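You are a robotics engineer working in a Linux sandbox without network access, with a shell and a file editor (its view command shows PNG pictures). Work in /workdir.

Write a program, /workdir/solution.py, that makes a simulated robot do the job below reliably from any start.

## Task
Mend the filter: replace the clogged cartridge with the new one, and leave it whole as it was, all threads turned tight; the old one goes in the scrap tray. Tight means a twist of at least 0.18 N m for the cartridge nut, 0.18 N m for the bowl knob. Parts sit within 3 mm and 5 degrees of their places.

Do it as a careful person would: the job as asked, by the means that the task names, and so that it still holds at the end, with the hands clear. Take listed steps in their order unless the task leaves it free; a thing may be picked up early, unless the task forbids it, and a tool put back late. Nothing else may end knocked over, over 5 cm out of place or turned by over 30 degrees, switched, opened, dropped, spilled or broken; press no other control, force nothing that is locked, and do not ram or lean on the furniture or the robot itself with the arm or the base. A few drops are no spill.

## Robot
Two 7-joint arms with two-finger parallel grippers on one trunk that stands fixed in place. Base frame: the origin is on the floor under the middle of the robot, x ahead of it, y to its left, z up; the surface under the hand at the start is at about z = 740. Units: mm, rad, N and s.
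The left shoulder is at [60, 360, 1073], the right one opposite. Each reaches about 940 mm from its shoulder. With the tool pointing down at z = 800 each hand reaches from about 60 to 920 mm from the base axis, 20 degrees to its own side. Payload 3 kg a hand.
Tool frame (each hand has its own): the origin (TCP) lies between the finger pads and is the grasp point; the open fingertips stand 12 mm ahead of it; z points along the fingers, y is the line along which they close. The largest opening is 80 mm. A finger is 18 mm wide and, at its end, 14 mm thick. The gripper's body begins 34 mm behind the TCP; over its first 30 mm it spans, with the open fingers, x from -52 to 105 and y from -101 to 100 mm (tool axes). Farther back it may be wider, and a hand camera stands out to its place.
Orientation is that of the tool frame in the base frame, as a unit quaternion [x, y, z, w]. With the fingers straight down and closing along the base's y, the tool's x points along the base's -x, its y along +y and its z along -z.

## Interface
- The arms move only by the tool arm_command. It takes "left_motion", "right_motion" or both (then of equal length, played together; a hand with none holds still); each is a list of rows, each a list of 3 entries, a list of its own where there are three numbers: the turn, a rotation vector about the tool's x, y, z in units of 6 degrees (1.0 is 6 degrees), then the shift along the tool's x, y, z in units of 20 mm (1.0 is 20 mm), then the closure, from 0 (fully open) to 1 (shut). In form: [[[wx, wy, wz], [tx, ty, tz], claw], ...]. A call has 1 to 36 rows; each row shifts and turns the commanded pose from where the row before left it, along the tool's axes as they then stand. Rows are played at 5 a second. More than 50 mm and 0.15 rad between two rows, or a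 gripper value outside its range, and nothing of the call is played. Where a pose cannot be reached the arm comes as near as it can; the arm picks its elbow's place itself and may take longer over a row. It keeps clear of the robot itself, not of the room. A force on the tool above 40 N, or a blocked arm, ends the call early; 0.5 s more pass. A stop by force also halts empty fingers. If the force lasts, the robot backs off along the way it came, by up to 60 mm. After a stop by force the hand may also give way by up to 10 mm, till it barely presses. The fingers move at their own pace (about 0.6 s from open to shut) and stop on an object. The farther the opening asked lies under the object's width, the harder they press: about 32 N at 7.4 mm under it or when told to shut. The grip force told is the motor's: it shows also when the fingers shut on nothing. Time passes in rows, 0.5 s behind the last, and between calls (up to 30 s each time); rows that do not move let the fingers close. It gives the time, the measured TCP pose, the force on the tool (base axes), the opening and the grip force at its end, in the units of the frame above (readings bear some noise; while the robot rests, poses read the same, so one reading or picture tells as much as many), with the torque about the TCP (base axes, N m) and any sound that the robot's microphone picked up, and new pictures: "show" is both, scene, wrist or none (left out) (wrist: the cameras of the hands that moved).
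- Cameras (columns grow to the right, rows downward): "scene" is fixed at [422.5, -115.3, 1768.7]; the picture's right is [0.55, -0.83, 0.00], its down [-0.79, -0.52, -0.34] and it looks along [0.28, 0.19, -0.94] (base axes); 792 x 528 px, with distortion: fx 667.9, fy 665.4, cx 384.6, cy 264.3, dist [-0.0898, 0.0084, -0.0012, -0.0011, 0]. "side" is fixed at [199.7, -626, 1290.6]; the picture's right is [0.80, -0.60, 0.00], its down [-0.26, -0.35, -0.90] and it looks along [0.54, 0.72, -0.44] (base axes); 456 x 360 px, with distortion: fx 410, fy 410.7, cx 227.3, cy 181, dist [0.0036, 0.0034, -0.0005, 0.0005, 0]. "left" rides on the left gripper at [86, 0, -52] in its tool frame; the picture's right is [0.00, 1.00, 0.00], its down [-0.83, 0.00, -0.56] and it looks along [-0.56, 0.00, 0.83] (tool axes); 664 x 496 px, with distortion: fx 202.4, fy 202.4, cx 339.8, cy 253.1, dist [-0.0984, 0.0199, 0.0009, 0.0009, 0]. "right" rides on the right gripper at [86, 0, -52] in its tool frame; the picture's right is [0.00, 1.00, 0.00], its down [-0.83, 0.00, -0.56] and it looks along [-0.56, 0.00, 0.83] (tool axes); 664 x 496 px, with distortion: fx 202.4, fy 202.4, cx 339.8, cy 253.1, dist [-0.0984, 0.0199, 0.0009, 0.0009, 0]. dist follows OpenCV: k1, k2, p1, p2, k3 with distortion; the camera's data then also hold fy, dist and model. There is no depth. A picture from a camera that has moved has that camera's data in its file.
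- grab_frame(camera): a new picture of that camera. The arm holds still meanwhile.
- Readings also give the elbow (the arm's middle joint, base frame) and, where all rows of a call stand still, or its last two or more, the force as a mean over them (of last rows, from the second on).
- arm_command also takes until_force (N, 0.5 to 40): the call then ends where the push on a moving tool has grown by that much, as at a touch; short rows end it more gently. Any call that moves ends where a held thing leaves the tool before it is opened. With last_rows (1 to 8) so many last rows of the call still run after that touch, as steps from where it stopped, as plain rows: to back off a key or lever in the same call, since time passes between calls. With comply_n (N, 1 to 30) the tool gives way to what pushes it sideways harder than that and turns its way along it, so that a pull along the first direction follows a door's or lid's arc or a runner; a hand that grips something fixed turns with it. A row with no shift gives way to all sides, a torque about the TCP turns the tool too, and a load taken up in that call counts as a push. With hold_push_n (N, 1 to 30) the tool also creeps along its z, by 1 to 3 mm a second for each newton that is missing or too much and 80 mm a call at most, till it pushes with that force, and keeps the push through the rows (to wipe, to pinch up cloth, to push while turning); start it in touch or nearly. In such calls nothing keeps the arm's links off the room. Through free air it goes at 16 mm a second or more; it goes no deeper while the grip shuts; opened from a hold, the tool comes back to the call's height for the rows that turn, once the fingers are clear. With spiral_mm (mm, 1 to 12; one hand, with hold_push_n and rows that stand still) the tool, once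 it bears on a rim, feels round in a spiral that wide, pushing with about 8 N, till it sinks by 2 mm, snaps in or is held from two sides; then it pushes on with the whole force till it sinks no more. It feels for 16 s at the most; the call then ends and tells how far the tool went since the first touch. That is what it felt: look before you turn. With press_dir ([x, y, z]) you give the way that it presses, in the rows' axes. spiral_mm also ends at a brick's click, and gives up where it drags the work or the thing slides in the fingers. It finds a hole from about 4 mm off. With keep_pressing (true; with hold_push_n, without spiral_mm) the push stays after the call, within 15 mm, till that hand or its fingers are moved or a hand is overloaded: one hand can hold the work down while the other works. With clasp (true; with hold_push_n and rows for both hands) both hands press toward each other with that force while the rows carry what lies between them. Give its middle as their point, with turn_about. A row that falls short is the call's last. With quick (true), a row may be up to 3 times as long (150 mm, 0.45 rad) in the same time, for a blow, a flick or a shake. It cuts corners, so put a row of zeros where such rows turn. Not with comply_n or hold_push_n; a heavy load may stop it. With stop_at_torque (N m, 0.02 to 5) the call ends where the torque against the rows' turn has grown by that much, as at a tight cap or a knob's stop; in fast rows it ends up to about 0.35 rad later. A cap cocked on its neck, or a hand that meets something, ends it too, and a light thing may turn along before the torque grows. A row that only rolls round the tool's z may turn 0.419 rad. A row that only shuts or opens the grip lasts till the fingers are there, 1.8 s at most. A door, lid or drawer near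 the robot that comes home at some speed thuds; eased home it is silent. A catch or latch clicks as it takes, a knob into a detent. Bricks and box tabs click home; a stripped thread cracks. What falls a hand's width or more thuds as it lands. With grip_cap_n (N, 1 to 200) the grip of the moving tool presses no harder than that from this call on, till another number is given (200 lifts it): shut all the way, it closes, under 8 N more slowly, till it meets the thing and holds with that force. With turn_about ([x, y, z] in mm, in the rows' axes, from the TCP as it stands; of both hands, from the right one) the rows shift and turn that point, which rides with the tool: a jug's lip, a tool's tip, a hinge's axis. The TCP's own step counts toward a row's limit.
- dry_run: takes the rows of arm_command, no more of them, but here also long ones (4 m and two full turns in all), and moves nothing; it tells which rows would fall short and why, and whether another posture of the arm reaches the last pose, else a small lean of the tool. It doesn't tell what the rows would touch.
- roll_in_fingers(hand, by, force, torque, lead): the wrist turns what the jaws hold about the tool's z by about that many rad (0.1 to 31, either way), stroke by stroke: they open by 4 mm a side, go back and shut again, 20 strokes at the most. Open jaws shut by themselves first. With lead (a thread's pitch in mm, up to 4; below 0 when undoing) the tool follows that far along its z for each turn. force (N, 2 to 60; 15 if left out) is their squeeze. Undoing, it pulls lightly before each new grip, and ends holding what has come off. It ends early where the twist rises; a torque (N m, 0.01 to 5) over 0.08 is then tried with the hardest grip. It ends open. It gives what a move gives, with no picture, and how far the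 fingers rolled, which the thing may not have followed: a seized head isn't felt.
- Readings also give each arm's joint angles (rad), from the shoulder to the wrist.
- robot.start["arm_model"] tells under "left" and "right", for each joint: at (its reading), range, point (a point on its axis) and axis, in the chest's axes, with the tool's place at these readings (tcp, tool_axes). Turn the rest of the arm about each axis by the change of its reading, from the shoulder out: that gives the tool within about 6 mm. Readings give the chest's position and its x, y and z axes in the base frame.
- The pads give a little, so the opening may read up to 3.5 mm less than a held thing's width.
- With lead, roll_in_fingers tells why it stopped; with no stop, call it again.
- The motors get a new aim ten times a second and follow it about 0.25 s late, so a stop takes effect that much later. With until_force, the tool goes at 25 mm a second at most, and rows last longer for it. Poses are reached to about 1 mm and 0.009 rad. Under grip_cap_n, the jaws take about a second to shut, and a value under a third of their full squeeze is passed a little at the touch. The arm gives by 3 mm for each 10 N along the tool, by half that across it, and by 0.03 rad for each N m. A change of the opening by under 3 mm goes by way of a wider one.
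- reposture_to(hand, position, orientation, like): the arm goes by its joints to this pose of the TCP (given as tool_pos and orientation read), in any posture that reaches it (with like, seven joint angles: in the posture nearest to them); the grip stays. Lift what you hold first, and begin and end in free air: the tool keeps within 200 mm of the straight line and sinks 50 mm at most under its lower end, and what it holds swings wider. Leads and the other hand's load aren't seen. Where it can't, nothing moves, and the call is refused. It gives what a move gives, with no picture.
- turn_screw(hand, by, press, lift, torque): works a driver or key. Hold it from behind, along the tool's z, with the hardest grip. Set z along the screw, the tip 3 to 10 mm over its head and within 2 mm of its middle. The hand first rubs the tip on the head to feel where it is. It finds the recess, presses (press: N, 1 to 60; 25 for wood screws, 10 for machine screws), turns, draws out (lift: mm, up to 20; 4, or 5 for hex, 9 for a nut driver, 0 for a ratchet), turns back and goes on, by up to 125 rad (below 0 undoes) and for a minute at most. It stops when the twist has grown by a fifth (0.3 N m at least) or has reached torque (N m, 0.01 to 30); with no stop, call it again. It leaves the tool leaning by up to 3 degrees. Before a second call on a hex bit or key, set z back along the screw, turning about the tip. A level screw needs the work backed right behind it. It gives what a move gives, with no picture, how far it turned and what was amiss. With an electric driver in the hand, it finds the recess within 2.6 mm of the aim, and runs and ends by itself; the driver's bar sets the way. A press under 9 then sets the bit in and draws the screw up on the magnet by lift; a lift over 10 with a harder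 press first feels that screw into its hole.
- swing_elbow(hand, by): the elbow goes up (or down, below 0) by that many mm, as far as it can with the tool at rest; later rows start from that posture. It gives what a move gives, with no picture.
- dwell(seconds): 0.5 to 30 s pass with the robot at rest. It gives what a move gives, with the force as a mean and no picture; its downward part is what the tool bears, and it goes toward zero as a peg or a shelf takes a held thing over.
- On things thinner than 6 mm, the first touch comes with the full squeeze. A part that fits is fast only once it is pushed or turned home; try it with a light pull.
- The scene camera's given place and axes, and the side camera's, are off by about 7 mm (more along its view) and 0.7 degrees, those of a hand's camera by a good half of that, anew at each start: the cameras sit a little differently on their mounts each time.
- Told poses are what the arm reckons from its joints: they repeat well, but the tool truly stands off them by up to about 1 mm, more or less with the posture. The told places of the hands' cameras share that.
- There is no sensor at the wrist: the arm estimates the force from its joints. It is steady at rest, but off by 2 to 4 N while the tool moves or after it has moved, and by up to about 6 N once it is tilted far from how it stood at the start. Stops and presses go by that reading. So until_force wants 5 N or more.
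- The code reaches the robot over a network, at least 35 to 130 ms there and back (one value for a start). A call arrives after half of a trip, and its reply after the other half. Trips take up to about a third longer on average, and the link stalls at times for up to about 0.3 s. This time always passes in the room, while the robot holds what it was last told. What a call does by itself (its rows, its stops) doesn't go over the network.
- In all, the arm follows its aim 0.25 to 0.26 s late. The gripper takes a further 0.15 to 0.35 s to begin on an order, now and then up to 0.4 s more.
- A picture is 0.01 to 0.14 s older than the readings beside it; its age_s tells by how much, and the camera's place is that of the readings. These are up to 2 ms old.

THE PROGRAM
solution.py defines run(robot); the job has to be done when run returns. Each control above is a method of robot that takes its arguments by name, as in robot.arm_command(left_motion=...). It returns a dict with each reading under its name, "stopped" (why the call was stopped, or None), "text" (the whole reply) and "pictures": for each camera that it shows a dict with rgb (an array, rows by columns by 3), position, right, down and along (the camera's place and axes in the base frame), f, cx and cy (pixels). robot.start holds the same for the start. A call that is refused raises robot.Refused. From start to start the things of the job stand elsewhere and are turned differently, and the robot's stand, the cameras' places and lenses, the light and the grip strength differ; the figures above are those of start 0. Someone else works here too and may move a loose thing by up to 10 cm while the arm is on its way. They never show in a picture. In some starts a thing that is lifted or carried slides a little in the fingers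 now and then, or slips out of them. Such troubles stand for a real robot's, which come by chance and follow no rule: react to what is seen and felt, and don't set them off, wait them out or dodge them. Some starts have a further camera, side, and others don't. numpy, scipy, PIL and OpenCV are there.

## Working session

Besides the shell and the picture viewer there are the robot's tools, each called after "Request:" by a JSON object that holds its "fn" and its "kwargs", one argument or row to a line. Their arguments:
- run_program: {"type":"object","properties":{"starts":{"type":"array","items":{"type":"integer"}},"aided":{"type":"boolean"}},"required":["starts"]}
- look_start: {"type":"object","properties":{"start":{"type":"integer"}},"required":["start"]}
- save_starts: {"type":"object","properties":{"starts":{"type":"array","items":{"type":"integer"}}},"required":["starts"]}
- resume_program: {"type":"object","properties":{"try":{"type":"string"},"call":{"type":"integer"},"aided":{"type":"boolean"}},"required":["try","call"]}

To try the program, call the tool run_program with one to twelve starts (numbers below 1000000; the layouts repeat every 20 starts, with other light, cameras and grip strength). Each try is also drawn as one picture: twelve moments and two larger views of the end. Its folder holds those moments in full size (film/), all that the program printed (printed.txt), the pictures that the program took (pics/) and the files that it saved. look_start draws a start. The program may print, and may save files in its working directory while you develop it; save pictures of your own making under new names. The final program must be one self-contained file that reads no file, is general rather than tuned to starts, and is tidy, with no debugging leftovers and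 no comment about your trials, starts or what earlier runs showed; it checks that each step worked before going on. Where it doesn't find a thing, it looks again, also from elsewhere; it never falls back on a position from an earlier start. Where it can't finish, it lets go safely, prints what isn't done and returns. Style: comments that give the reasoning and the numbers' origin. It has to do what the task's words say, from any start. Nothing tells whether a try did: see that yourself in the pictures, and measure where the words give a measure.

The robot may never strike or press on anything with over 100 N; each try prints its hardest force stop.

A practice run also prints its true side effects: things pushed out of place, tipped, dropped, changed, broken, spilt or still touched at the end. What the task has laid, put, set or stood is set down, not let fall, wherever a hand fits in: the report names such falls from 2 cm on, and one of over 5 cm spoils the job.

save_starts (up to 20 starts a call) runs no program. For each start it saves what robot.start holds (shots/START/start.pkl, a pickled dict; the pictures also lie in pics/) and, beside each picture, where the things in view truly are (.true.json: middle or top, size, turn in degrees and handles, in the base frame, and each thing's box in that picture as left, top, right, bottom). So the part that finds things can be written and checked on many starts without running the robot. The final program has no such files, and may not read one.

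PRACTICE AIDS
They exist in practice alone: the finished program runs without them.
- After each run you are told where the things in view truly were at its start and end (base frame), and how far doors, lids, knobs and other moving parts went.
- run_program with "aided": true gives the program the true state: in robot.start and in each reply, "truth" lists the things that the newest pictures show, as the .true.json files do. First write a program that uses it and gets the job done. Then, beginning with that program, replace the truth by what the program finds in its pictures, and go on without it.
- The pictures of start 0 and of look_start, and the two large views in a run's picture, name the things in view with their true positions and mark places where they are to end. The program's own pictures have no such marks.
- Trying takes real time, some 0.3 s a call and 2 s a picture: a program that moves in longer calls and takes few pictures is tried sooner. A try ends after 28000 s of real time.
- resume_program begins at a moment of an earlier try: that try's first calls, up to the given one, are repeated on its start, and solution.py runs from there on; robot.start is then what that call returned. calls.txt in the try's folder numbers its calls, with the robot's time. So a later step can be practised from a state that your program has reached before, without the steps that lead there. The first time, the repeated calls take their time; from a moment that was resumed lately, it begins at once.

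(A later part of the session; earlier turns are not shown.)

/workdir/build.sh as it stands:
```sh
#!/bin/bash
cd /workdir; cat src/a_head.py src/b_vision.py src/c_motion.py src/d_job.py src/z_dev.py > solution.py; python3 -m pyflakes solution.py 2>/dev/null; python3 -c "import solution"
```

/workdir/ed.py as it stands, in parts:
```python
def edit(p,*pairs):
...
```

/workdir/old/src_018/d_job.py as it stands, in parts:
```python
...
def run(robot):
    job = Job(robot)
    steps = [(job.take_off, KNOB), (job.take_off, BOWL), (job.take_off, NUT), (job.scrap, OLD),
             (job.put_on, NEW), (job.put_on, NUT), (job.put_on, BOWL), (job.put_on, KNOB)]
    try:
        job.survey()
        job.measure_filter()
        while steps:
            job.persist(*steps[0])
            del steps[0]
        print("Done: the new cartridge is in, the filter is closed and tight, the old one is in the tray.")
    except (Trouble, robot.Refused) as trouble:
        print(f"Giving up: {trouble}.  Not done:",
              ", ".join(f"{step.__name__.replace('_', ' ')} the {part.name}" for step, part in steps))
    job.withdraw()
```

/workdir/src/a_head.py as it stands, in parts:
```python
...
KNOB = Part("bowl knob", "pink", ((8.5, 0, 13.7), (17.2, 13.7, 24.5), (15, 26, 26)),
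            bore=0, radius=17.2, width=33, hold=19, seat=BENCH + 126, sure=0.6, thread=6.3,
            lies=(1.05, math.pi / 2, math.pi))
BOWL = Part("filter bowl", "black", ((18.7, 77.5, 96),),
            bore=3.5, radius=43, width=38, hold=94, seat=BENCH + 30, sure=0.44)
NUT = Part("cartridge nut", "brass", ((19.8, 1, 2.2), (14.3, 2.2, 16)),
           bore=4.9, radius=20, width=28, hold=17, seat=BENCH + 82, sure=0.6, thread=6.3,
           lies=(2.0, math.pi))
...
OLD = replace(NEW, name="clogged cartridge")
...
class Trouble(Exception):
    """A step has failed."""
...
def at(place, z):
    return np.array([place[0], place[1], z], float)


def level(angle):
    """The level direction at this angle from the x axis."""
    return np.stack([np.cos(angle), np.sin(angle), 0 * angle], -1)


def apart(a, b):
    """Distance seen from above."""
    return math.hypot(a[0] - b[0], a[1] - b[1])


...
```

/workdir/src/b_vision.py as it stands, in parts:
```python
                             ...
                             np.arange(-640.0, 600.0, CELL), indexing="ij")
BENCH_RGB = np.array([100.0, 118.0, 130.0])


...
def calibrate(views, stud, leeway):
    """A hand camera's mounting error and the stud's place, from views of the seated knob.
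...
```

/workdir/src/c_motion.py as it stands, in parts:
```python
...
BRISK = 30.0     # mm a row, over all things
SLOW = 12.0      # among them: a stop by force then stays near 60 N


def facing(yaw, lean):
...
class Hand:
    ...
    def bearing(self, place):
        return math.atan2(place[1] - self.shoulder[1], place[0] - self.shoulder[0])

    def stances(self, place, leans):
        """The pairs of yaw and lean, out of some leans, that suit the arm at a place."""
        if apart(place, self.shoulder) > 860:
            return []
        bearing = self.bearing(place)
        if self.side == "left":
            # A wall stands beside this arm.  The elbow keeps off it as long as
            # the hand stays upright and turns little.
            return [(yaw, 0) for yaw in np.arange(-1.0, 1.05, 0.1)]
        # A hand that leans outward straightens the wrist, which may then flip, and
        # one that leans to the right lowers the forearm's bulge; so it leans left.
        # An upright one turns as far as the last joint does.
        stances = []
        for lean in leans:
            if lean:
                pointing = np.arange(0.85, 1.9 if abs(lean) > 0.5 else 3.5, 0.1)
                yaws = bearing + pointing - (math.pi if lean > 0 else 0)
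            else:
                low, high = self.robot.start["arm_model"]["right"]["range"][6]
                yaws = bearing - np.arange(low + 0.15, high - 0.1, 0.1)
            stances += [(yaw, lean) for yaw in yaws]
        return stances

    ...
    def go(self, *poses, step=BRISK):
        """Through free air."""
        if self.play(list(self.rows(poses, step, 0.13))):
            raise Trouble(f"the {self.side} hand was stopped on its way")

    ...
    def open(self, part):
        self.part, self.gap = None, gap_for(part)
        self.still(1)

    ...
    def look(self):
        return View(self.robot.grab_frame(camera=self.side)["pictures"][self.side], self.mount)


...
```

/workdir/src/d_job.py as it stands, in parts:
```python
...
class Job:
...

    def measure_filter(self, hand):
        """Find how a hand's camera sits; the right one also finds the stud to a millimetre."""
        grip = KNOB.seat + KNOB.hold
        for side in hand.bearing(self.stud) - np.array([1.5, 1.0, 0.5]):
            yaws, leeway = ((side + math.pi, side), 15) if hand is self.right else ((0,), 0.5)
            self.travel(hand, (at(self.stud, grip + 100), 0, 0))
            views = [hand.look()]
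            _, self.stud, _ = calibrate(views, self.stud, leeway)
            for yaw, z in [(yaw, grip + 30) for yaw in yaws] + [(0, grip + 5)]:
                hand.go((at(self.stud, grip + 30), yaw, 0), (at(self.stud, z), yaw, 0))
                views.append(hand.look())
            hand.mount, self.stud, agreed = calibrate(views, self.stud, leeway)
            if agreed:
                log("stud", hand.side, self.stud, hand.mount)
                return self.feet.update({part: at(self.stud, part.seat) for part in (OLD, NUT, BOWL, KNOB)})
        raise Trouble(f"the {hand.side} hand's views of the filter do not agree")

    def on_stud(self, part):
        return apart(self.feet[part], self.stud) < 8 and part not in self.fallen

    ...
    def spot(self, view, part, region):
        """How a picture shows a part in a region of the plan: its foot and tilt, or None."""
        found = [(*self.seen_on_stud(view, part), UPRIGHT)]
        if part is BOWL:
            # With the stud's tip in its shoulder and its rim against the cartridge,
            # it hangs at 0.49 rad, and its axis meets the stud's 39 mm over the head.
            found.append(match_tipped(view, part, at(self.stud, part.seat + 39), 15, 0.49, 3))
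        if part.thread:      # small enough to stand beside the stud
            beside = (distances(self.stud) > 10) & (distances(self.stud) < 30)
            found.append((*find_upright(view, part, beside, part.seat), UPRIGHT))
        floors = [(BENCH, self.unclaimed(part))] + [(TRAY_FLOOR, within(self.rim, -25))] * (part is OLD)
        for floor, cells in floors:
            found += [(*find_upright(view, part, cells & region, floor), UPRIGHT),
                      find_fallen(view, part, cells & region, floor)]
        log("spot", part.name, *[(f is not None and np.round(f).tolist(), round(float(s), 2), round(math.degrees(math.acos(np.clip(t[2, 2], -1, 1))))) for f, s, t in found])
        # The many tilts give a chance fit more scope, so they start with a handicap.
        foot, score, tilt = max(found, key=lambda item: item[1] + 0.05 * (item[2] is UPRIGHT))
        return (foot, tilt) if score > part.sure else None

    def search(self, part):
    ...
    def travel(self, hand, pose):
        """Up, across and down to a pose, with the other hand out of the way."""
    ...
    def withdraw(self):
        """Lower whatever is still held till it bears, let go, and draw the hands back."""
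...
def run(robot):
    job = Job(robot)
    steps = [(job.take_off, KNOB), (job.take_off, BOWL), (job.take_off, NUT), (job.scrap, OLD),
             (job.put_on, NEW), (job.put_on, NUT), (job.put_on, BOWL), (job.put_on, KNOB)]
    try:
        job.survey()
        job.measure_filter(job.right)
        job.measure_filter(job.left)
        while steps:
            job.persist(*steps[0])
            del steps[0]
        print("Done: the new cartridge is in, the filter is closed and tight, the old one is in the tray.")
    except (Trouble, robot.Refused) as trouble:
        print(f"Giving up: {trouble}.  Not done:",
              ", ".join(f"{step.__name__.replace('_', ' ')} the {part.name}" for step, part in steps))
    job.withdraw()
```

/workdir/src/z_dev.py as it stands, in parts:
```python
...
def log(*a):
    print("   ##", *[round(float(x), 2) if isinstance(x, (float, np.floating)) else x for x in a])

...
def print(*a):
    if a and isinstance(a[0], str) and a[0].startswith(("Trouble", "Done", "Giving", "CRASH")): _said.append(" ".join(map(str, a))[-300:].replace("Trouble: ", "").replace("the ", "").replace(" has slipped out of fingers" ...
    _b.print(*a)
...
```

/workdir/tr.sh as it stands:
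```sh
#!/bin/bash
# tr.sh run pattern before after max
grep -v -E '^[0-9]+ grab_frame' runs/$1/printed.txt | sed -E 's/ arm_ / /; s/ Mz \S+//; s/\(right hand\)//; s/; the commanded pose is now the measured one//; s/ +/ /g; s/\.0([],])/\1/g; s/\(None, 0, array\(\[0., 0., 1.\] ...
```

```bash
cd /workdir && ./build.sh; for r in 018_start112 020_start123 023_start140 023_start152 023_start154; do echo $r; grep "## spot filter bowl" runs/$r/printed.txt | cut -c1-170; done; echo; echo absent; grep -h "## spot filter bowl" runs/023_start159/printed.txt runs/020_start113/printed.txt | python3 -c "
import sys,re,numpy as np
S=np.array([[float(x) for x in re.findall(r', (0\.\d+|0), \d+\)',l)] for l in sys.stdin]); print(len(S)); print(np.sort(S,0)[-12:].T)"; echo; grep -h "## spot filter bowl" runs/01[0-7]*/printed.txt | cut -c1-170 | head -40; grep -h -A3 "slipped" runs/020_start113/printed.txt | cut -c1-200 | head; ls runs/020_start113
```

```text
018_start112
   ## spot filter bowl ([550.0, -30.0, 766.0], 0.27, 0) ([550.0, -33.0, 796.0], 0.42, 28) ([574.0, 41.0, 740.0], 0.38, 0) (False, 0.0, 0)
   ## spot filter bowl ([550.0, -30.0, 772.0], 0.42, 0) ([545.0, -27.0, 796.0], 0.39, 28) ([356.0, -90.0, 740.0], 0.73, 0) (False, 0.0, 0)
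   ## spot filter bowl ([550.0, -30.0, 769.0], 0.44, 0) ([548.0, -17.0, 796.0], 0.34, 28) ([356.0, -91.0, 740.0], 0.71, 0) (False, 0.0, 0)
020_start123
   ## spot filter bowl ([650.0, -80.0, 765.0], 0.28, 0) ([650.0, -85.0, 796.0], 0.42, 28) ([473.0, -157.0, 740.0], 0.63, 0) (False, 0.0, 0)
   ## spot filter bowl ([650.0, -80.0, 770.0], 0.19, 0) ([660.0, -71.0, 796.0], 0.17, 28) ([471.0, -157.0, 740.0], 0.73, 0) (False, 0.0, 0)
023_start140
   ## spot filter bowl ([700.0, 20.0, 770.0], 0.67, 0) ([712.0, 16.0, 796.0], 0.41, 28) ([797.0, -13.0, 740.0], 0.38, 0) (False, 0.0, 0)
   ## spot filter bowl ([700.0, 20.0, 771.0], 0.63, 0) ([687.0, 26.0, 796.0], 0.43, 28) ([769.0, 80.0, 740.0], 0.25, 0) (False, 0.0, 0)
023_start152
   ## spot filter bowl ([550.0, -30.0, 769.0], 0.68, 0) ([554.0, -28.0, 796.0], 0.37, 28) ([575.0, 40.0, 740.0], 0.39, 0) (False, 0.0, 0)
   ## spot filter bowl ([550.0, -30.0, 771.0], 0.64, 0) ([557.0, -25.0, 796.0], 0.37, 28) ([635.0, 47.0, 740.0], 0.32, 0) (False, 0.0, 0)
023_start154
   ## spot filter bowl ([650.0, -80.0, 769.0], 0.68, 0) ([655.0, -76.0, 796.0], 0.35, 28) ([791.0, -144.0, 740.0], 0.37, 0) (False, 0.0, 0)
   ## spot filter bowl ([650.0, -80.0, 770.0], 0.67, 0) ([655.0, -77.0, 796.0], 0.36, 28) ([635.0, -1.0, 740.0], 0.29, 0) (False, 0.0, 0)

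absent
106
[[0.41 0.41 0.42 0.42 0.42 0.47 0.48 0.48 0.49 0.49 0.5  0.51]
 [0.46 0.46 0.47 0.47 0.47 0.5  0.5  0.51 0.51 0.52 0.52 0.52]
 [0.44 0.44 0.44 0.44 0.45 0.45 0.45 0.45 0.45 0.45 0.46 0.46]
 [0.   0.   0.   0.   0.   0.   0.   0.   0.   0.   0.   0.  ]]

   ## spot filter bowl (array([649.89, -79.83, 773.6 ]), 0.46, array([0., 0., 1.])) (array([ 477.4, -232.2,  740. ]), 0.69, array([0., 0., 1.])) (None, 0.0, array([0., 0.
   ## spot filter bowl (array([649.89, -79.83, 771.8 ]), 0.16, array([0., 0., 1.])) (array([ 477.4, -232.2,  740. ]), 0.68, array([0., 0., 1.])) (None, 0.0, array([0., 0.
   ## spot filter bowl (array([649.89, -79.83, 768.  ]), 0.26, array([0., 0., 1.])) (array([ 482.8, -216. ,  740. ]), 0.65, array([0., 0., 1.])) (None, 0.0, array([0., 0.
   ## spot filter bowl (array([649.89, -79.83, 764.8 ]), 0.17, array([0., 0., 1.])) (array([ 423.8, -243. ,  740. ]), 0.57, array([0., 0., 1.])) (None, 0.0, array([0., 0.
   ## spot filter bowl (array([649.89, -79.83, 773.4 ]), 0.17, array([0., 0., 1.])) (array([ 400.8, -253.8,  740. ]), 0.6, array([0., 0., 1.])) (None, 0.0, array([0., 0.,
   ## spot filter bowl (array([649.89, -79.83, 767.2 ]), 0.13, array([0., 0., 1.])) (array([ 400.6, -253.6,  740. ]), 0.69, array([0., 0., 1.])) (None, 0.0, array([0., 0.
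   ## spot filter bowl (array([699.35, -80.32, 767.2 ]), 0.28, array([0., 0., 1.])) (array([ 547.6, -195. ,  740. ]), 0.69, array([0., 0., 1.])) (None, 0.0, array([0., 0.
   ## spot filter bowl (array([699.35, -80.32, 766.8 ]), 0.28, array([0., 0., 1.])) (array([ 549.6, -194.6,  740. ]), 0.67, array([0., 0., 1.])) (None, 0.0, array([0., 0.
   ## spot filter bowl (array([600.3 ,  19.77, 764.8 ]), 0.31, array([0., 0., 1.])) (array([ 510.8, -203.2,  740. ]), 0.46, array([0., 0., 1.])) (None, 0.0, array([0., 0.
   ## spot filter bowl (array([600.3 ,  19.77, 771.4 ]), 0.24, array([0., 0., 1.])) (array([ 522.8, -232.8,  740. ]), 0.29, array([0., 0., 1.])) (None, 0.0, array([0., 0.
   ## spot filter bowl (array([600.3 ,  19.77, 770.2 ]), 0.32, array([0., 0., 1.])) (array([335.2, -50.6, 740. ]), 0.67, array([0., 0., 1.])) (None, 0.0, array([0., 0., 1
   ## spot filter bowl (array([600.3 ,  19.77, 770.4 ]), 0.25, array([0., 0., 1.])) (array([334.2, -51. , 740. ]), 0.71, array([0., 0., 1.])) (None, 0.0, array([0., 0., 1
   ## spot filter bowl (array([600.43,  19.83, 768.  ]), 0.27, array([0., 0., 1.])) (array([702.2, -12.6, 740. ]), 0.36, array([0., 0., 1.])) (None, 0.0, array([0., 0., 1
   ## spot filter bowl (array([600.43,  19.83, 769.4 ]), 0.33, array([0., 0., 1.])) (array([510.8, -44.2, 740. ]), 0.45, array([0., 0., 1.])) (None, 0.0, array([0., 0., 1
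   ## spot filter bowl (array([600.43,  19.83, 769.8 ]), 0.2, array([0., 0., 1.])) (array([536.2,  -2.6, 740. ]), 0.39, array([0., 0., 1.])) (None, 0.0, array([0., 0., 1.
   ## spot filter bowl (array([600.43,  19.83, 771.6 ]), 0.42, array([0., 0., 1.])) (array([535.4,  58.6, 740. ]), 0.44, array([0., 0., 1.])) (None, 0.0, array([0., 0., 1
   ## spot filter bowl (array([600.43,  19.83, 767.8 ]), 0.36, array([0., 0., 1.])) (array([545.6,  32. , 740. ]), 0.33, array([0., 0., 1.])) (None, 0.0, array([0., 0., 1
   ## spot filter bowl (array([600.43,  19.83, 768.  ]), 0.26, array([0., 0., 1.])) (array([572. ,  65.2, 740. ]), 0.41, array([0., 0., 1.])) (None, 0.0, array([0., 0., 1
   ## spot filter bowl (array([600.43,  19.83, 767.6 ]), 0.23, array([0., 0., 1.])) (array([583.8, -34.8, 740. ]), 0.4, array([0., 0., 1.])) (None, 0.0, array([0., 0., 1.
   ## spot filter bowl (array([600.43,  19.83, 767.6 ]), 0.19, array([0., 0., 1.])) (array([553.8, -71.4, 740. ]), 0.41, array([0., 0., 1.])) (None, 0.0, array([0., 0., 1
   ## spot filter bowl (array([600.43,  19.83, 767.8 ]), 0.27, array([0., 0., 1.])) (array([543. ,  28.6, 740. ]), 0.41, array([0., 0., 1.])) (None, 0.0, array([0., 0., 1
   ## spot filter bowl (array([600.43,  19.83, 768.8 ]), 0.33, array([0., 0., 1.])) (array([511.6, -44.6, 740. ]), 0.44, array([0., 0., 1.])) (None, 0.0, array([0., 0., 1
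   ## spot filter bowl (array([600.43,  19.83, 771.  ]), 0.2, array([0., 0., 1.])) (array([537.,  -3., 740.]), 0.39, array([0., 0., 1.])) (None, 0.0, array([0., 0., 1.]))
   ## spot filter bowl (array([600.43,  19.83, 769.8 ]), 0.45, array([0., 0., 1.])) (array([535.2,  58.2, 740. ]), 0.43, array([0., 0., 1.])) (None, 0.0, array([0., 0., 1
   ## spot filter bowl (array([600.43,  19.83, 767.8 ]), 0.26, array([0., 0., 1.])) (array([702. ,  -0.6, 740. ]), 0.35, array([0., 0., 1.])) (None, 0.0, array([0., 0., 1
   ## spot filter bowl (array([600.43,  19.83, 768.2 ]), 0.26, array([0., 0., 1.])) (array([571.6,  64.8, 740. ]), 0.41, array([0., 0., 1.])) (None, 0.0, array([0., 0., 1
   ## spot filter bowl (array([600.43,  19.83, 767.4 ]), 0.22, array([0., 0., 1.])) (array([587.8, -33.8, 740. ]), 0.39, array([0., 0., 1.])) (None, 0.0, array([0., 0., 1
   ## spot filter bowl (array([600.43,  19.83, 767.4 ]), 0.18, array([0., 0., 1.])) (array([552.8, -71.4, 740. ]), 0.42, array([0., 0., 1.])) (None, 0.0, array([0., 0., 1
   ## spot filter bowl (array([600.43,  19.83, 768.4 ]), 0.26, array([0., 0., 1.])) (array([702.8, -12.6, 740. ]), 0.37, array([0., 0., 1.])) (None, 0.0, array([0., 0., 1
   ## spot filter bowl (array([600.43,  19.83, 770.2 ]), 0.32, array([0., 0., 1.])) (array([ 682.4, -293.2,  740. ]), 0.44, array([0., 0., 1.])) (None, 0.0, array([0., 0.
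   ## spot filter bowl (array([600.43,  19.83, 769.6 ]), 0.43, array([0., 0., 1.])) (array([536.8,  58.4, 740. ]), 0.45, array([0., 0., 1.])) (None, 0.0, array([0., 0., 1
   ## spot filter bowl (array([600.43,  19.83, 767.8 ]), 0.36, array([0., 0., 1.])) (array([545. ,  31.8, 740. ]), 0.34, array([0., 0., 1.])) (None, 0.0, array([0., 0., 1
   ## spot filter bowl (array([600.43,  19.83, 768.2 ]), 0.25, array([0., 0., 1.])) (array([558.,  52., 740.]), 0.37, array([0., 0., 1.])) (None, 0.0, array([0., 0., 1.])
   ## spot filter bowl (array([600.43,  19.83, 767.6 ]), 0.23, array([0., 0., 1.])) (array([577.6, -34.2, 740. ]), 0.4, array([0., 0., 1.])) (None, 0.0, array([0., 0., 1.
   ## spot filter bowl (array([600.43,  19.83, 768.4 ]), 0.19, array([0., 0., 1.])) (array([553.6, -71.4, 740. ]), 0.41, array([0., 0., 1.])) (None, 0.0, array([0., 0., 1
   ## spot filter bowl (array([550.05, -30.25, 766.2 ]), 0.28, array([0., 0., 1.])) (array([573.6,  39.6, 740. ]), 0.37, array([0., 0., 1.])) (None, 0.0, array([0., 0., 1
   ## spot filter bowl (array([550.05, -30.25, 767.2 ]), 0.37, array([0., 0., 1.])) (array([ 638.4, -343.4,  740. ]), 0.45, array([0., 0., 1.])) (None, 0.0, array([0., 0.
   ## spot filter bowl (array([550.05, -30.25, 764.8 ]), 0.0, array([0., 0., 1.])) (array([ 721. , -283.4,  740. ]), 0.32, array([0., 0., 1.])) (None, 0.0, array([0., 0.,
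   ## spot filter bowl (array([550.05, -30.25, 770.  ]), 0.4, array([0., 0., 1.])) (array([486. ,   6.2, 740. ]), 0.4, array([0., 0., 1.])) (None, 0.0, array([0., 0., 1.]
   ## spot filter bowl (array([550.05, -30.25, 769.4 ]), 0.25, array([0., 0., 1.])) (array([533.2,  20. , 740. ]), 0.43, array([0., 0., 1.])) (None, 0.0, array([0., 0., 1
Trouble: the filter bowl has slipped out of the fingers
70 [328.5] arm_ [1] r p [347.8, -184.2, 996.2] yl 0.05 -0.000 F [1.8, 1.2, 0.7] Mz -0.05 op 63.7 0.1 q [0.6, 1.0, 0.0] el [-97, -273, 1346] 
71 [331.2] arm_ [7] r p [513.6, -99.6, 971.8] yl 0.00 0.004 F [2.6, 1.5, -1.0] Mz -0.04 op 63.7 0.1 q [-0.2, 0.8, 0.7] el [171, -350, 1380] 
72 [332.0] arm_ [1] r p [514.7, -100.1, 971.8] yl 0.00 -0.006 F [1.8, 0.5, -1.3] Mz 0.14 op 63.7 0.1 q [-0.2, 0.8, 0.7] el [170, -349, 1380] 
calls.txt
film
film.png
pics
printed.txt
solution.py
```

```bash
cd /workdir && W=220 ./tr.sh 023_start148 "Giving" 8 3 1; grep -h "## stud left" runs/02[03]_*/printed.txt | cut -c1-120; grep -l "stance left" runs/0{18,20,23}_*/printed.txt; grep -h -E "## (turns|twists)" runs/023_*/printed.txt | cut -c1-170 | head -24
```

```text
13 [23.9] [26] r p [744.6, -82, 914.2] yl -1.11 0.004 F [0, -1.7, -0.3] op 80.0 0.1 q [0, 1, 1.5] el [317, -254, 1245] 
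15 [26.8] [10] r p [744.7, -81.8, 889.3] yl -0.00 0.002 F [-0.8, 0, -0.9] op 80.0 0.0 q [-0.1, 1, 0.5] el [330, -272, 1234] 
 ## calibrate [ 1.79 4.61 1.81 -0. 0. -0. 5.67 1.89] [ 0.6 1.54 0.36 -0.32 0.13 -0.02 0.38 0.13 0.28 -0.03 -0.27 -0.25 -0.42 0.84 0.51 -0.32]
 ## stud right [750.27 -79.83] [ 1.79 4.61 1.81 -0. 0. -0. ]
17 [30.8] [7] r p [744.4, -81.3, 971.5] yl -0.00 0.002 F [-0.1, -0.1, -0.5] op 80.0 0.1 q [-0.1, 1.2, 0.4] el [314, -276, 1260] 
18 [33.5] repo ['right', [500, -320, 1040], [0, 1, 0, 0], [0, -0.3, 0, 2.4, 0, 1, 0]] r p [499.8, -320.1, 1040.3] yl 0.00 0.002 F [-0.8, -0.9, -0.1] op 80.0 0.1 q [0, 1, 0.1] el [51, -355, 1399] 
19 [35.1] [5] r p [360, -319, 1038.3] yl 0.00 -0.002 F [-1.4, 0.8, 0.8] op 80.0 0.0 q [0.1, 1.1, 0.1] el [-103, -364, 1356] 
20 [39.9] [19] l p [734.3, -64.2, 987.3] yl -0.00 0.004 F [-0.6, 0.8, 0.4] op 80.0 0.2 q [-0.2, 1.5, 0.6] el [334, 190, 1125] left hand out of reach, approached as far as the arm can: row 19 (row 19: the arm is stretched
Giving up: the left hand cannot reach [750. -80. 985.]. Not done: take off the bowl knob, take off the filter bowl, take off the cartridge nut, scrap the clogged cartridge, put on the new cartridge, put on the cartridge 
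21 [40.7] [1] l p [734.3, -64.1, 987.4] yl -0.00 0.004 F [-0.6, 0.9, 0.2] op 80.0 0.0 q [-0.2, 1.5, 0.6] el [334, 190, 1126] 
22 [44.7] repo ['left', [500, 320, 1040], [0, 1, 0, 0], [0, -0.3, 0, 2.4, 0, 1, 0]] l p [500, 319.9, 1039.5] yl -0.01 -0.004 F [0.4, 0.1, 1] op 80.0 0.0 q [0, 1, 0.1] el [51, 358, 1399] 
23 [46.3] [5] l p [360, 319.2, 1040.4] yl 0.00 0.002 F [-0.3, 0.4, 1.8] op 80.0 0.0 q [0.1, 1.1, 0.1] el [-103, 366, 1356] 
   ## stud left [549.78 -79.91] [ 0.94  0.55 -4.65  0.    0.    0.  ]
   ## stud left [700.59  19.92] [  0.82  -1.68 -12.3    0.     0.     0.  ]
   ## stud left [699.7   19.91] [-3.88  2.44 -3.93 -0.    0.    0.  ]
   ## stud left [650.58 -80.4 ] [ 5.69  1.64 -5.67  0.    0.    0.  ]
   ## stud left [649.84 -79.96] [ 2.08  0.21  6.21 -0.   -0.   -0.  ]
   ## stud left [649.97 -80.09] [ 2.08  3.52 -3.22 -0.    0.    0.  ]
   ## stud left [599.63 -29.21] [ 1.33 -0.25  7.55 -0.    0.    0.  ]
   ## stud left [699.84 -80.17] [ 1.    2.35 -4.59 -0.    0.    0.  ]
   ## stud left [749.95  20.72] [ 1.32 -4.1  -0.03  0.    0.    0.  ]
   ## stud left [700.6  -79.68] [ 3.82  1.02 -0.38  0.    0.   -0.  ]
   ## stud left [649.96  19.56] [ 0.63  1.25 -3.68  0.    0.    0.  ]
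   ## stud left [550.15 -80.66] [-1.17 -1.88  4.27  0.   -0.   -0.  ]
   ## stud left [700.39  19.69] [-0.84  1.65  2.56 -0.   -0.    0.  ]
   ## stud left [750.15  19.84] [-1.68  0.88 -3.13  0.   -0.    0.  ]
   ## stud left [550.09  70.65] [ 0.47 -2.84 -5.13  0.    0.    0.  ]
   ## stud left [649.57  20.48] [ 3.37 -0.68 -4.85  0.    0.    0.  ]
   ## stud left [600.25  20.69] [ 0.57  2.19 -8.9   0.    0.    0.  ]
   ## stud left [550.35 -29.77] [ 1.44 -0.4   5.2  -0.    0.    0.  ]
   ## stud left [550.24 -80.45] [ 6.69 -1.86 -3.66  0.    0.   -0.  ]
   ## stud left [649.94 -79.53] [ 0.7  -1.55  4.79  0.    0.    0.  ]
   ## stud left [550.54  19.68] [-0.2   0.96 -0.09 -0.   -0.   -0.  ]
   ## stud left [699.4   21.02] [ 0.93 -0.88  3.48  0.   -0.   -0.  ]
   ## stud left [700.24  20.49] [ 0.47 -0.74 -1.58  0.    0.    0.  ]
runs/018_start110/printed.txt
runs/018_start117/printed.txt
runs/018_start119/printed.txt
runs/020_start120/printed.txt
runs/020_start126/printed.txt
runs/020_start130/printed.txt
runs/023_start140/printed.txt
runs/023_start146/printed.txt
runs/023_start150/printed.txt
   ## turns cartridge nut 0.21 2 the twist at the wrist rose to the torque asked for
   ## twists cartridge nut -0.01 [0.   0.   0.57 0.44]
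   ## turns bowl knob 0.26 2 the twist at the wrist rose to the torque asked for
   ## twists bowl knob 0.04 [0.   0.   0.39 0.29]
   ## turns cartridge nut 0 5 the twist at the wrist rose to the torque asked for
   ## twists cartridge nut 0.09 [0.   0.   0.34 0.2  0.24 0.26 0.2  0.26 0.   0.14 0.02 0.22 0.26 0.42]
   ## turns bowl knob 0.24 2 the twist at the wrist rose to the torque asked for
   ## twists bowl knob 0.06 [0.   0.   0.35 0.43]
   ## turns cartridge nut 0 3 the twist at the wrist rose to the torque asked for
   ## twists cartridge nut -0.14 [0.   0.   0.2  0.33 0.27 0.21 0.28 0.09 0.03 0.28 0.11 0.81]
   ## turns bowl knob 0.26 2 the twist at the wrist rose to the torque asked for
   ## twists bowl knob -0.07 [0.   0.   0.74]
   ## turns cartridge nut 0 3 the twist at the wrist rose to the torque asked for
   ## twists cartridge nut -0.06 [ 0.    0.    0.19  0.17  0.05  0.02 -0.12  0.1   0.22  0.35  0.4 ]
   ## turns bowl knob 0.28 2 the twist at the wrist rose to the torque asked for
   ## twists bowl knob -0.1 [0.   0.   0.15 0.33 0.17 0.34 0.43]
   ## turns cartridge nut 0.04 2 the twist at the wrist rose to the torque asked for
   ## twists cartridge nut 0.02 [0.   0.   0.47 0.46]
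   ## turns bowl knob 0.26 2 the twist at the wrist rose to the torque asked for
   ## twists bowl knob 0.04 [0.   0.   0.39 0.37]
   ## turns cartridge nut 0 4 the twist at the wrist rose to the torque asked for
   ## twists cartridge nut 0.03 [ 0.    0.    0.17  0.01  0.25  0.16  0.13  0.07 -0.01 -0.06  0.09  0.12  0.04 -0.09 -0.18 -0.14  0.11  0.2 ]
   ## twists cartridge nut -0.02 [ 0.    0.    0.12 -0.    0.34  0.45]
   ## turns bowl knob 0.3 2 the twist at the wrist rose to the torque asked for
```

```bash
cd /workdir && ls shots | tr '\n' ' '; python3 - <<'EOF'
import json,glob,pickle,math
for s in range(20):
    d={}
    for f in glob.glob(f'shots/{s}/pics/*.true.json'):
        j=json.load(open(f)); j=j if isinstance(j,list) else j.get('things',j)
        for t in j:
            c=t.get('centre') or t.get('middle')
            if c: d[t['name']]=c
    st=pickle.load(open(f'shots/{s}/start.pkl','rb'))
    f=d['bowl knob']; n=d.get('new cartridge')
    print(s,f[:2],'R',round(math.hypot(f[0]-60,f[1]+360)),'L',round(math.hypot(f[0]-60,f[1]-360)),'new',n[:2],[n[0]-f[0],n[1]-f[1]],'R',round(math.hypot(n[0]-60,n[1]+360)),'L',round(math.hypot(n[0]-60,n[1]-360)),'leaf',d.get('filter leaflet'))
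EOF
```

```text
0 1 10 11 113 12 13 14 15 16 17 18 19 2 21 25 28 3 33 34 36 4 5 53 6 7 73 8 9 93 0 [700.0, 20.0] R 744 L 725 new [702.0, 300.0] [2.0, 280.0] R 921 L 645 leaf [957.0, -31.0, 873.0]
1 [650.0, -80.0] R 653 L 736 new [595.0, 28.0] [-55.0, 108.0] R 661 L 630 leaf None
2 [650.0, -80.0] R 653 L 736 new [699.0, 123.0] [49.0, 203.0] R 801 L 682 leaf None
3 [650.0, -80.0] R 653 L 736 new [677.0, 25.0] [27.0, 105.0] R 727 L 702 leaf None
4 [600.0, -30.0] R 633 L 666 new [587.0, 195.0] [-13.0, 225.0] R 765 L 552 leaf [877.0, -72.0, 873.0]
5 [700.0, -80.0] R 699 L 777 new [649.0, 105.0] [-51.0, 185.0] R 750 L 642 leaf None
6 [750.0, 20.0] R 788 L 769 new [820.0, 229.0] [70.0, 209.0] R 962 L 771 leaf None
7 [700.0, -80.0] R 699 L 777 new [763.0, 67.0] [63.0, 147.0] R 823 L 762 leaf None
8 [750.0, -80.0] R 745 L 818 new [698.0, 46.0] [-52.0, 126.0] R 756 L 711 leaf None
9 [550.0, 70.0] R 652 L 569 new [515.0, 290.0] [-35.0, 220.0] R 793 L 460 leaf [804.0, -9.0, 873.0]
10 [650.0, 20.0] R 702 L 681 new [595.0, 359.0] [-55.0, 339.0] R 896 L 535 leaf None
11 [600.0, 20.0] R 660 L 638 new [498.0, 187.0] [-102.0, 167.0] R 701 L 471 leaf None
12 [550.0, -30.0] R 591 L 626 new [649.0, 87.0] [99.0, 117.0] R 739 L 649 leaf None
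13 [550.0, -80.0] R 564 L 659 new [462.0, -31.0] [-88.0, 49.0] R 519 L 561 leaf None
14 [650.0, -80.0] R 653 L 736 new [688.0, 51.0] [38.0, 131.0] R 751 L 700 leaf None
15 [550.0, 20.0] R 620 L 596 new [455.0, 135.0] [-95.0, 115.0] R 633 L 455 leaf [891.0, 132.0, 873.0]
16 [750.0, -80.0] R 745 L 818 new [694.0, 176.0] [-56.0, 256.0] R 830 L 660 leaf None
17 [700.0, 20.0] R 744 L 725 new [738.0, 132.0] [38.0, 112.0] R 838 L 715 leaf None
18 [700.0, 70.0] R 771 L 703 new [551.0, 126.0] [-149.0, 56.0] R 691 L 544 leaf None
19 [700.0, 20.0] R 744 L 725 new [756.0, 216.0] [56.0, 196.0] R 903 L 711 leaf None
```

```bash
cd /workdir && grep "## spot filter bowl" runs/0*/printed.txt | grep -E "0\.(5[3-9]|[6-9][0-9]?), 28\)" | cut -c1-220; echo; grep -h -E "## (on stud|confirm) filter bowl" runs/0{18,20,23}_*/printed.txt | awk '{print $NF}' | sort -n | head -12 | tr '\n' ' '; cat ed.py; cat dev.py | head -40; ls /tmp/*.py 2>/dev/null | head -30
```

```text
runs/017_start11/printed.txt:   ## spot filter bowl ([600.0, 20.0, 769.0], 0.32, 0) ([608.0, 24.0, 796.0], 0.55, 28) ([703.0, -13.0, 740.0], 0.35, 0) (False, 0.0, 0)
runs/017_start11/printed.txt:   ## spot filter bowl ([600.0, 20.0, 768.0], 0.27, 0) ([608.0, 23.0, 796.0], 0.66, 28) ([702.0, 7.0, 740.0], 0.29, 0) (False, 0.0, 0)
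runs/017_start12/printed.txt:   ## spot filter bowl ([550.0, -30.0, 766.0], 0.35, 0) ([559.0, -32.0, 796.0], 0.67, 28) ([575.0, 39.0, 740.0], 0.37, 0) (False, 0.0, 0)
runs/017_start12/printed.txt:   ## spot filter bowl ([550.0, -30.0, 767.0], 0.3, 0) ([556.0, -26.0, 796.0], 0.68, 28) ([577.0, 39.0, 740.0], 0.29, 0) (False, 0.0, 0)
runs/017_start14/printed.txt:   ## spot filter bowl ([649.0, -80.0, 765.0], 0.26, 0) ([653.0, -79.0, 796.0], 0.56, 28) ([868.0, 43.0, 740.0], 0.35, 0) (False, 0.0, 0)
runs/017_start14/printed.txt:   ## spot filter bowl ([649.0, -80.0, 768.0], 0.23, 0) ([652.0, -82.0, 796.0], 0.63, 28) ([645.0, 1.0, 740.0], 0.3, 0) (False, 0.0, 0)
runs/017_start15/printed.txt:   ## spot filter bowl ([551.0, 19.0, 767.0], 0.33, 0) ([559.0, 18.0, 796.0], 0.69, 28) ([806.0, -162.0, 740.0], 0.36, 0) (False, 0.0, 0)
runs/017_start15/printed.txt:   ## spot filter bowl ([551.0, 19.0, 767.0], 0.31, 0) ([556.0, 24.0, 796.0], 0.68, 28) ([463.0, 91.0, 740.0], 0.23, 0) (False, 0.0, 0)
runs/017_start16/printed.txt:   ## spot filter bowl ([750.0, -79.0, 766.0], 0.31, 0) ([756.0, -75.0, 796.0], 0.66, 28) ([888.0, -14.0, 740.0], 0.34, 0) (False, 0.0, 0)
runs/017_start16/printed.txt:   ## spot filter bowl ([750.0, -79.0, 766.0], 0.28, 0) ([758.0, -81.0, 796.0], 0.65, 28) ([694.0, -87.0, 740.0], 0.19, 0) (False, 0.0, 0)
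runs/017_start18/printed.txt:   ## spot filter bowl ([700.0, 71.0, 767.0], 0.35, 0) ([707.0, 71.0, 796.0], 0.72, 28) ([850.0, 179.0, 740.0], 0.28, 0) (False, 0.0, 0)
runs/017_start18/printed.txt:   ## spot filter bowl ([700.0, 71.0, 767.0], 0.27, 0) ([704.0, 76.0, 796.0], 0.67, 28) ([818.0, 39.0, 740.0], 0.12, 0) (False, 0.0, 0)
runs/017_start2/printed.txt:   ## spot filter bowl ([650.0, -80.0, 768.0], 0.3, 0) ([656.0, -78.0, 796.0], 0.62, 28) ([746.0, -69.0, 740.0], 0.38, 0) (False, 0.0, 0)
runs/017_start2/printed.txt:   ## spot filter bowl ([650.0, -80.0, 766.0], 0.26, 0) ([657.0, -81.0, 796.0], 0.64, 28) ([744.0, -67.0, 740.0], 0.35, 0) (False, 0.0, 0)
runs/017_start3/printed.txt:   ## spot filter bowl ([650.0, -81.0, 766.0], 0.35, 0) ([655.0, -88.0, 796.0], 0.64, 28) ([771.0, -89.0, 740.0], 0.38, 0) (False, 0.0, 0)
runs/017_start3/printed.txt:   ## spot filter bowl ([650.0, -81.0, 768.0], 0.32, 0) ([655.0, -88.0, 796.0], 0.65, 28) ([768.0, -87.0, 740.0], 0.36, 0) (False, 0.0, 0)
runs/017_start4/printed.txt:   ## spot filter bowl ([600.0, -30.0, 765.0], 0.29, 0) ([604.0, -22.0, 796.0], 0.58, 28) ([714.0, -48.0, 740.0], 0.38, 0) (False, 0.0, 0)
runs/017_start4/printed.txt:   ## spot filter bowl ([600.0, -30.0, 767.0], 0.26, 0) ([608.0, -31.0, 796.0], 0.63, 28) ([711.0, -39.0, 740.0], 0.36, 0) (False, 0.0, 0)
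runs/017_start7/printed.txt:   ## spot filter bowl ([700.0, -80.0, 765.0], 0.3, 0) ([707.0, -77.0, 796.0], 0.67, 28) ([815.0, -39.0, 740.0], 0.36, 0) (False, 0.0, 0)
runs/017_start7/printed.txt:   ## spot filter bowl ([700.0, -80.0, 768.0], 0.27, 0) ([707.0, -76.0, 796.0], 0.69, 28) ([810.0, -37.0, 740.0], 0.33, 0) (False, 0.0, 0)
runs/017_start8/printed.txt:   ## spot filter bowl ([750.0, -80.0, 766.0], 0.39, 0) ([748.0, -76.0, 796.0], 0.72, 28) ([810.0, -121.0, 740.0], 0.4, 0) (False, 0.0, 0)
runs/017_start8/printed.txt:   ## spot filter bowl ([750.0, -80.0, 772.0], 0.36, 0) ([751.0, -75.0, 796.0], 0.73, 28) ([813.0, -117.0, 740.0], 0.37, 0) (False, 0.0, 0)
runs/017_start9/printed.txt:   ## spot filter bowl ([550.0, 70.0, 767.0], 0.33, 0) ([552.0, 78.0, 796.0], 0.74, 28) ([689.0, 158.0, 740.0], 0.34, 0) (False, 0.0, 0)
runs/017_start9/printed.txt:   ## spot filter bowl ([550.0, 70.0, 769.0], 0.32, 0) ([553.0, 77.0, 796.0], 0.74, 28) ([610.0, 102.0, 740.0], 0.14, 0) (False, 0.0, 0)

0.55 0.55 0.55 0.55 0.55 0.56 0.56 0.56 0.56 0.56 0.56 0.56 def edit(p,*pairs):
    s=open(p).read()
    for a,b in pairs:
        if isinstance(a,tuple):
            i=s.index(a[0]); j=s.index(a[1],i+1) if a[1] else len(s); s=s[:i]+b+s[j:]
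        else:
            assert a in s,a; s=s.replace(a,b)
    open(p,'w').write(s)
import pickle,json,glob,time,sys,os
exec(open('/workdir/src/a_head.py').read()+open('/workdir/src/b_vision.py').read())
np.set_printoptions(precision=2,suppress=True,linewidth=170)
def log(*a): pass
def pic(f):
    d={k:(np.array(v) if isinstance(v,list) else v) for k,v in json.load(open(f[:-4]+'.json')).items()}
    d['rgb']=cv2.imread(f)[:,:,::-1].copy(); return d
def pics(run,cam='right'): return sorted(glob.glob(f'/workdir/runs/{run}/pics/*_{cam}.png'))
def zoom(v,p,c,size=300,tilt=np.eye(3),label=''):
    uv=v.project(outline(p,(v.eye-c)@tilt)[0]@tilt.T+c); lo=uv.min(0); hi=uv.max(0); sz=max(hi-lo)*1.5+10; sc=size/sz; o=(lo+hi)/2-sz/2
    im=cv2.warpAffine(np.clip(v.rgb,0,255).astype('u1')[:,:,::-1],np.array([[sc,0,-o[0]*sc],[0,sc,-o[1]*sc]]),(size,size),flags=cv2.INTER_CUBIC)
    for u in (uv-o)*sc if not os.environ.get("PLAIN") else []: cv2.circle(im,tuple(np.round(u).astype(int)),1,(0,255,0),-1)
    cv2.putText(im,label,(3,14),0,0.45,(0,255,255),1)
    return im
def sheet(ims,cols,out='/workdir/v/a.png'):
    while len(ims)%cols: ims.append(ims[0]*0)
    cv2.imwrite(out,np.vstack([np.hstack(ims[i:i+cols]) for i in range(0,len(ims),cols)]))
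```

```bash
cd /workdir && python3 - <<'EOF'
from ed import edit
edit('src/c_motion.py',
('''SLOW = 12.0      # among them: a stop by force then stays near 60 N
''','''SLOW = 12.0      # among them: a stop by force then stays near 60 N
REACH = 780.0    # of an upright hand, level from its shoulder: 20 mm short of a stretched arm
'''),
('''    def stances(self, place, leans):''','''    def toward(self, place, z):
        """The point over a place, or as near it as the arm comes."""
        return at(self.shoulder, z) + min(apart(place, self.shoulder), REACH) * level(self.bearing(place))

    def stances(self, place, leans):'''))
edit('src/d_job.py',
(('    def measure_filter(self, hand):','    def on_stud(self, part):'),
'''    def view_knob(self, hand, yaws, leeway):
        """Learn from views of the knob how a hand's camera sits; gives the stud's place if they agree."""
        grip = KNOB.seat + KNOB.hold
        self.travel(hand, (hand.toward(self.stud, grip + 100), 0, 0))
        views = [hand.look()]
        _, stud, _ = calibrate(views, self.stud, leeway)
        for yaw, z in [(yaw, grip + 30) for yaw in yaws] + [(0, grip + 5)]:
            hand.go((hand.toward(stud, grip + 30), yaw, 0), (hand.toward(stud, z), yaw, 0))
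            views.append(hand.look())
        mount, stud, agreed = calibrate(views, stud, leeway)
        if not agreed:
            return None
        log("stud", hand.side, stud, mount)
        hand.mount = mount
        return stud

    def measure_filter(self):
        """Find the stud to a millimetre, as the nut and the bowl have to go over it."""
        for side in self.right.bearing(self.stud) - np.array([1.5, 1.0, 0.5]):
            stud = self.view_knob(self.right, (side + math.pi, side), leeway=15)
            if stud is not None:
                break
        else:
            raise Trouble("the views of the filter do not agree")
        self.stud = stud
        self.feet.update({part: at(stud, part.seat) for part in (OLD, NUT, BOWL, KNOB)})
        # The left hand does no fine work, so it may do with its camera as told if this fails.
        self.view_knob(self.left, (0,), leeway=0.5)

'''),
('''        return (foot, tilt) if score > part.sure else None
''','''        return (foot, tilt) if score > max(part.sure, CHANCE) else None
'''),
('''        job.measure_filter(job.right)
        job.measure_filter(job.left)
''','''        job.measure_filter()
'''),
('''for step, part in steps))
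    job.withdraw()''','''for step, part in steps))
    finally:
        job.withdraw()'''))
edit('src/b_vision.py',
('''BENCH_RGB = np.array([100.0, 118.0, 130.0])
''','''BENCH_RGB = np.array([100.0, 118.0, 130.0])      # its blue-grey in plain light
CHANCE = 0.53   # tried at enough places, half of any outline finds edges to lie on
'''))
EOF
./build.sh && grep -n "log(" src/*.py | grep -v z_dev | grep -v "np.log" | cut -c1-120
```

```text
src/b_vision.py:325:    log("calibrate", x, misses(x, pixels))
src/d_job.py:69:        log("stud", hand.side, stud, mount)
src/d_job.py:100:        log("on stud", part.name, foot[2] - part.seat, score)
src/d_job.py:116:        log("tray", rim is not None and rim.mean(0), self.tray)
src/d_job.py:126:                    log("moved", part.name, foot, last, score)
src/d_job.py:158:        log("spot", part.name, *[(f is not None and np.round(f).tolist(), round(float(s), 2), round(mat
src/d_job.py:187:        log("confirm", part.name, foot, foot - last, score)
src/d_job.py:210:        log("hold", part.name, "same", same, "fit", score, pitch, foot - hand.foot, foot)
src/d_job.py:250:                log("stance", hand.side, part.name, yaw, lean, cost, self.clearance(part, (tcp, yaw, le
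src/d_job.py:252:        log("no stance", hand.side, part.name, tcp, len(costs), len(ranked))
src/d_job.py:334:        log("grip", part.name, seen, seen - self.feet[part], score)
src/d_job.py:501:        log("turns", part.name, left, _, why)
src/d_job.py:524:        log("twists", part.name, slack, np.round(twists, 2))
```

Request:
{"fn": "run_program", "kwargs": {
  "starts": [148,156,168,176,141,142,143,144,145,147,158,179],
  "aided": false
}}

```text
start 148: the program ran to its end; ended at 1458 s after 390 calls; force stops 0; side effects: none; picture: runs/028_start148/film.png
truly, at the start (base frame, mm): new cartridge middle [698.0, 47.0, 766.0], turned -52.0 degrees; filter bowl middle [750.0, -80.0, 818.0], turned -90.0 degrees; cartridge nut middle [750.0, -80.0, 830.0], turned -90.0 degrees; bowl knob middle [750.0, -80.0, 879.0], turned -90.0 degrees; clogged cartridge middle [750.0, -80.0, 796.0], turned -90.0 degrees; scrap tray top [755.0, -360.0, 744.0], turned -90.0 degrees; scrap tray middle [755.0, -360.0, 757.0], turned -90.0 degrees
truly, at the end (base frame, mm): new cartridge middle [750.0, -79.0, 796.0], turned -46.0 degrees; filter bowl middle [749.0, -80.0, 818.0], turned -87.0 degrees; cartridge nut middle [750.0, -80.0, 830.0], turned -73.0 degrees; bowl knob middle [750.0, -80.0, 879.0], turned -114.0 degrees; clogged cartridge middle [756.0, -358.0, 770.0], turned -112.0 degrees; scrap tray top [755.0, -360.0, 744.0], turned -90.0 degrees
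                                                                                                                                                                                                                                                                                                                                                                                                                                                                                                                                                                                                                                                                                                                                                                                                                                                                                                                                                                                                                                                                                                                                                                                                                                                                                                                                                                                                                                                                                                                                                                                                                                                                                                                                                                                                                                                                                                                                                                                                                                                                                                                                                                                                                                                                                                                                                                                                                                                                                                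                       cpu 79 | cartridge nut slip | cartridge nut slip | cartridge nut slip | DONE

start 156: the program ran to its end; ended at 1170 s after 309 calls; force stops 0; side effects: none; picture: runs/028_start156/film.png
truly, at the start (base frame, mm): new cartridge middle [694.0, 176.0, 766.0], turned -62.0 degrees; filter bowl middle [750.0, -80.0, 818.0], turned -90.0 degrees; cartridge nut middle [750.0, -80.0, 830.0], turned -90.0 degrees; bowl knob middle [750.0, -80.0, 879.0], turned -90.0 degrees; clogged cartridge middle [750.0, -80.0, 796.0], turned -90.0 degrees; scrap tray top [755.0, -360.0, 744.0], turned -90.0 degrees; scrap tray middle [755.0, -360.0, 757.0], turned -90.0 degrees
truly, at the end (base frame, mm): new cartridge middle [750.0, -79.0, 796.0], turned -74.0 degrees; filter bowl middle [751.0, -80.0, 818.0], turned -90.0 degrees; cartridge nut middle [750.0, -80.0, 830.0], turned 69.0 degrees; bowl knob middle [750.0, -80.0, 879.0], turned -121.0 degrees; clogged cartridge middle [753.0, -358.0, 770.0], turned -112.0 degrees; scrap tray top [755.0, -360.0, 744.0], turned -90.0 degrees
                                                                                                                                                                                                                                                                                                                                                                                                                                                                                                                                                                                                                                                                                                                                                                                                                                                                                                                                                                                                                                                                                                                                                                                                                                                                                        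                                                                                                                                                                                                                                                                                                                                                                                                                                                                                                                                                                                                                                                                                                                                                                                                                                                                                                                                                                                                                                                                                                                                                                                                                                                                                              cpu 51 | DONE

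start 168: the program ran to its end; ended at 1201 s after 329 calls; force stops 0; side effects: none; picture: runs/028_start168/film.png
truly, at the start (base frame, mm): new cartridge middle [698.0, 47.0, 766.0], turned -52.0 degrees; filter bowl middle [750.0, -80.0, 818.0], turned -90.0 degrees; cartridge nut middle [750.0, -80.0, 830.0], turned -90.0 degrees; bowl knob middle [750.0, -80.0, 879.0], turned -90.0 degrees; clogged cartridge middle [750.0, -80.0, 796.0], turned -90.0 degrees; scrap tray top [755.0, -360.0, 744.0], turned -90.0 degrees
truly, at the end (base frame, mm): new cartridge middle [750.0, -79.0, 796.0], turned -46.0 degrees; filter bowl middle [750.0, -80.0, 818.0], turned -91.0 degrees; cartridge nut middle [750.0, -80.0, 830.0], turned -32.0 degrees; bowl knob middle [750.0, -80.0, 879.0], turned -129.0 degrees; clogged cartridge middle [756.0, -360.0, 770.0], turned -112.0 degrees; scrap tray top [755.0, -360.0, 744.0], turned -90.0 degrees
                                                                                                                                                                                                                                                                                                                                                                                                                                                                                                                                                                                                                                                                                                                                                                                                                                                                                                                                                                                                                                                                                                                                                                                                                                                                                                                                                                                                                                                             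                                                                                                                                                                                                                                                                                                                                                                                                                                                                                                                                                                                                                                                                                                                                                                                                                                                                                                                                                                                                                                                                                                      cpu 54 | filter bowl slip | DONE

start 176: the program ran to its end; ended at 1268 s after 303 calls; force stops 0; side effects: none; picture: runs/028_start176/film.png
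truly, at the start (base frame, mm): new cartridge middle [694.0, 176.0, 766.0], turned -62.0 degrees; filter bowl middle [750.0, -80.0, 818.0], turned -90.0 degrees; cartridge nut middle [750.0, -80.0, 830.0], turned -90.0 degrees; bowl knob middle [750.0, -80.0, 879.0], turned -90.0 degrees; clogged cartridge middle [750.0, -80.0, 796.0], turned -90.0 degrees; scrap tray top [755.0, -360.0, 744.0], turned -90.0 degrees; scrap tray middle [755.0, -360.0, 757.0], turned -90.0 degrees
truly, at the end (base frame, mm): new cartridge middle [750.0, -79.0, 796.0], turned -74.0 degrees; filter bowl middle [751.0, -79.0, 818.0], turned -90.0 degrees; cartridge nut middle [750.0, -80.0, 830.0], turned -117.0 degrees; bowl knob middle [750.0, -80.0, 879.0], turned -122.0 degrees; clogged cartridge middle [756.0, -359.0, 770.0], turned -113.0 degrees; scrap tray top [755.0, -360.0, 744.0], turned -90.0 degrees
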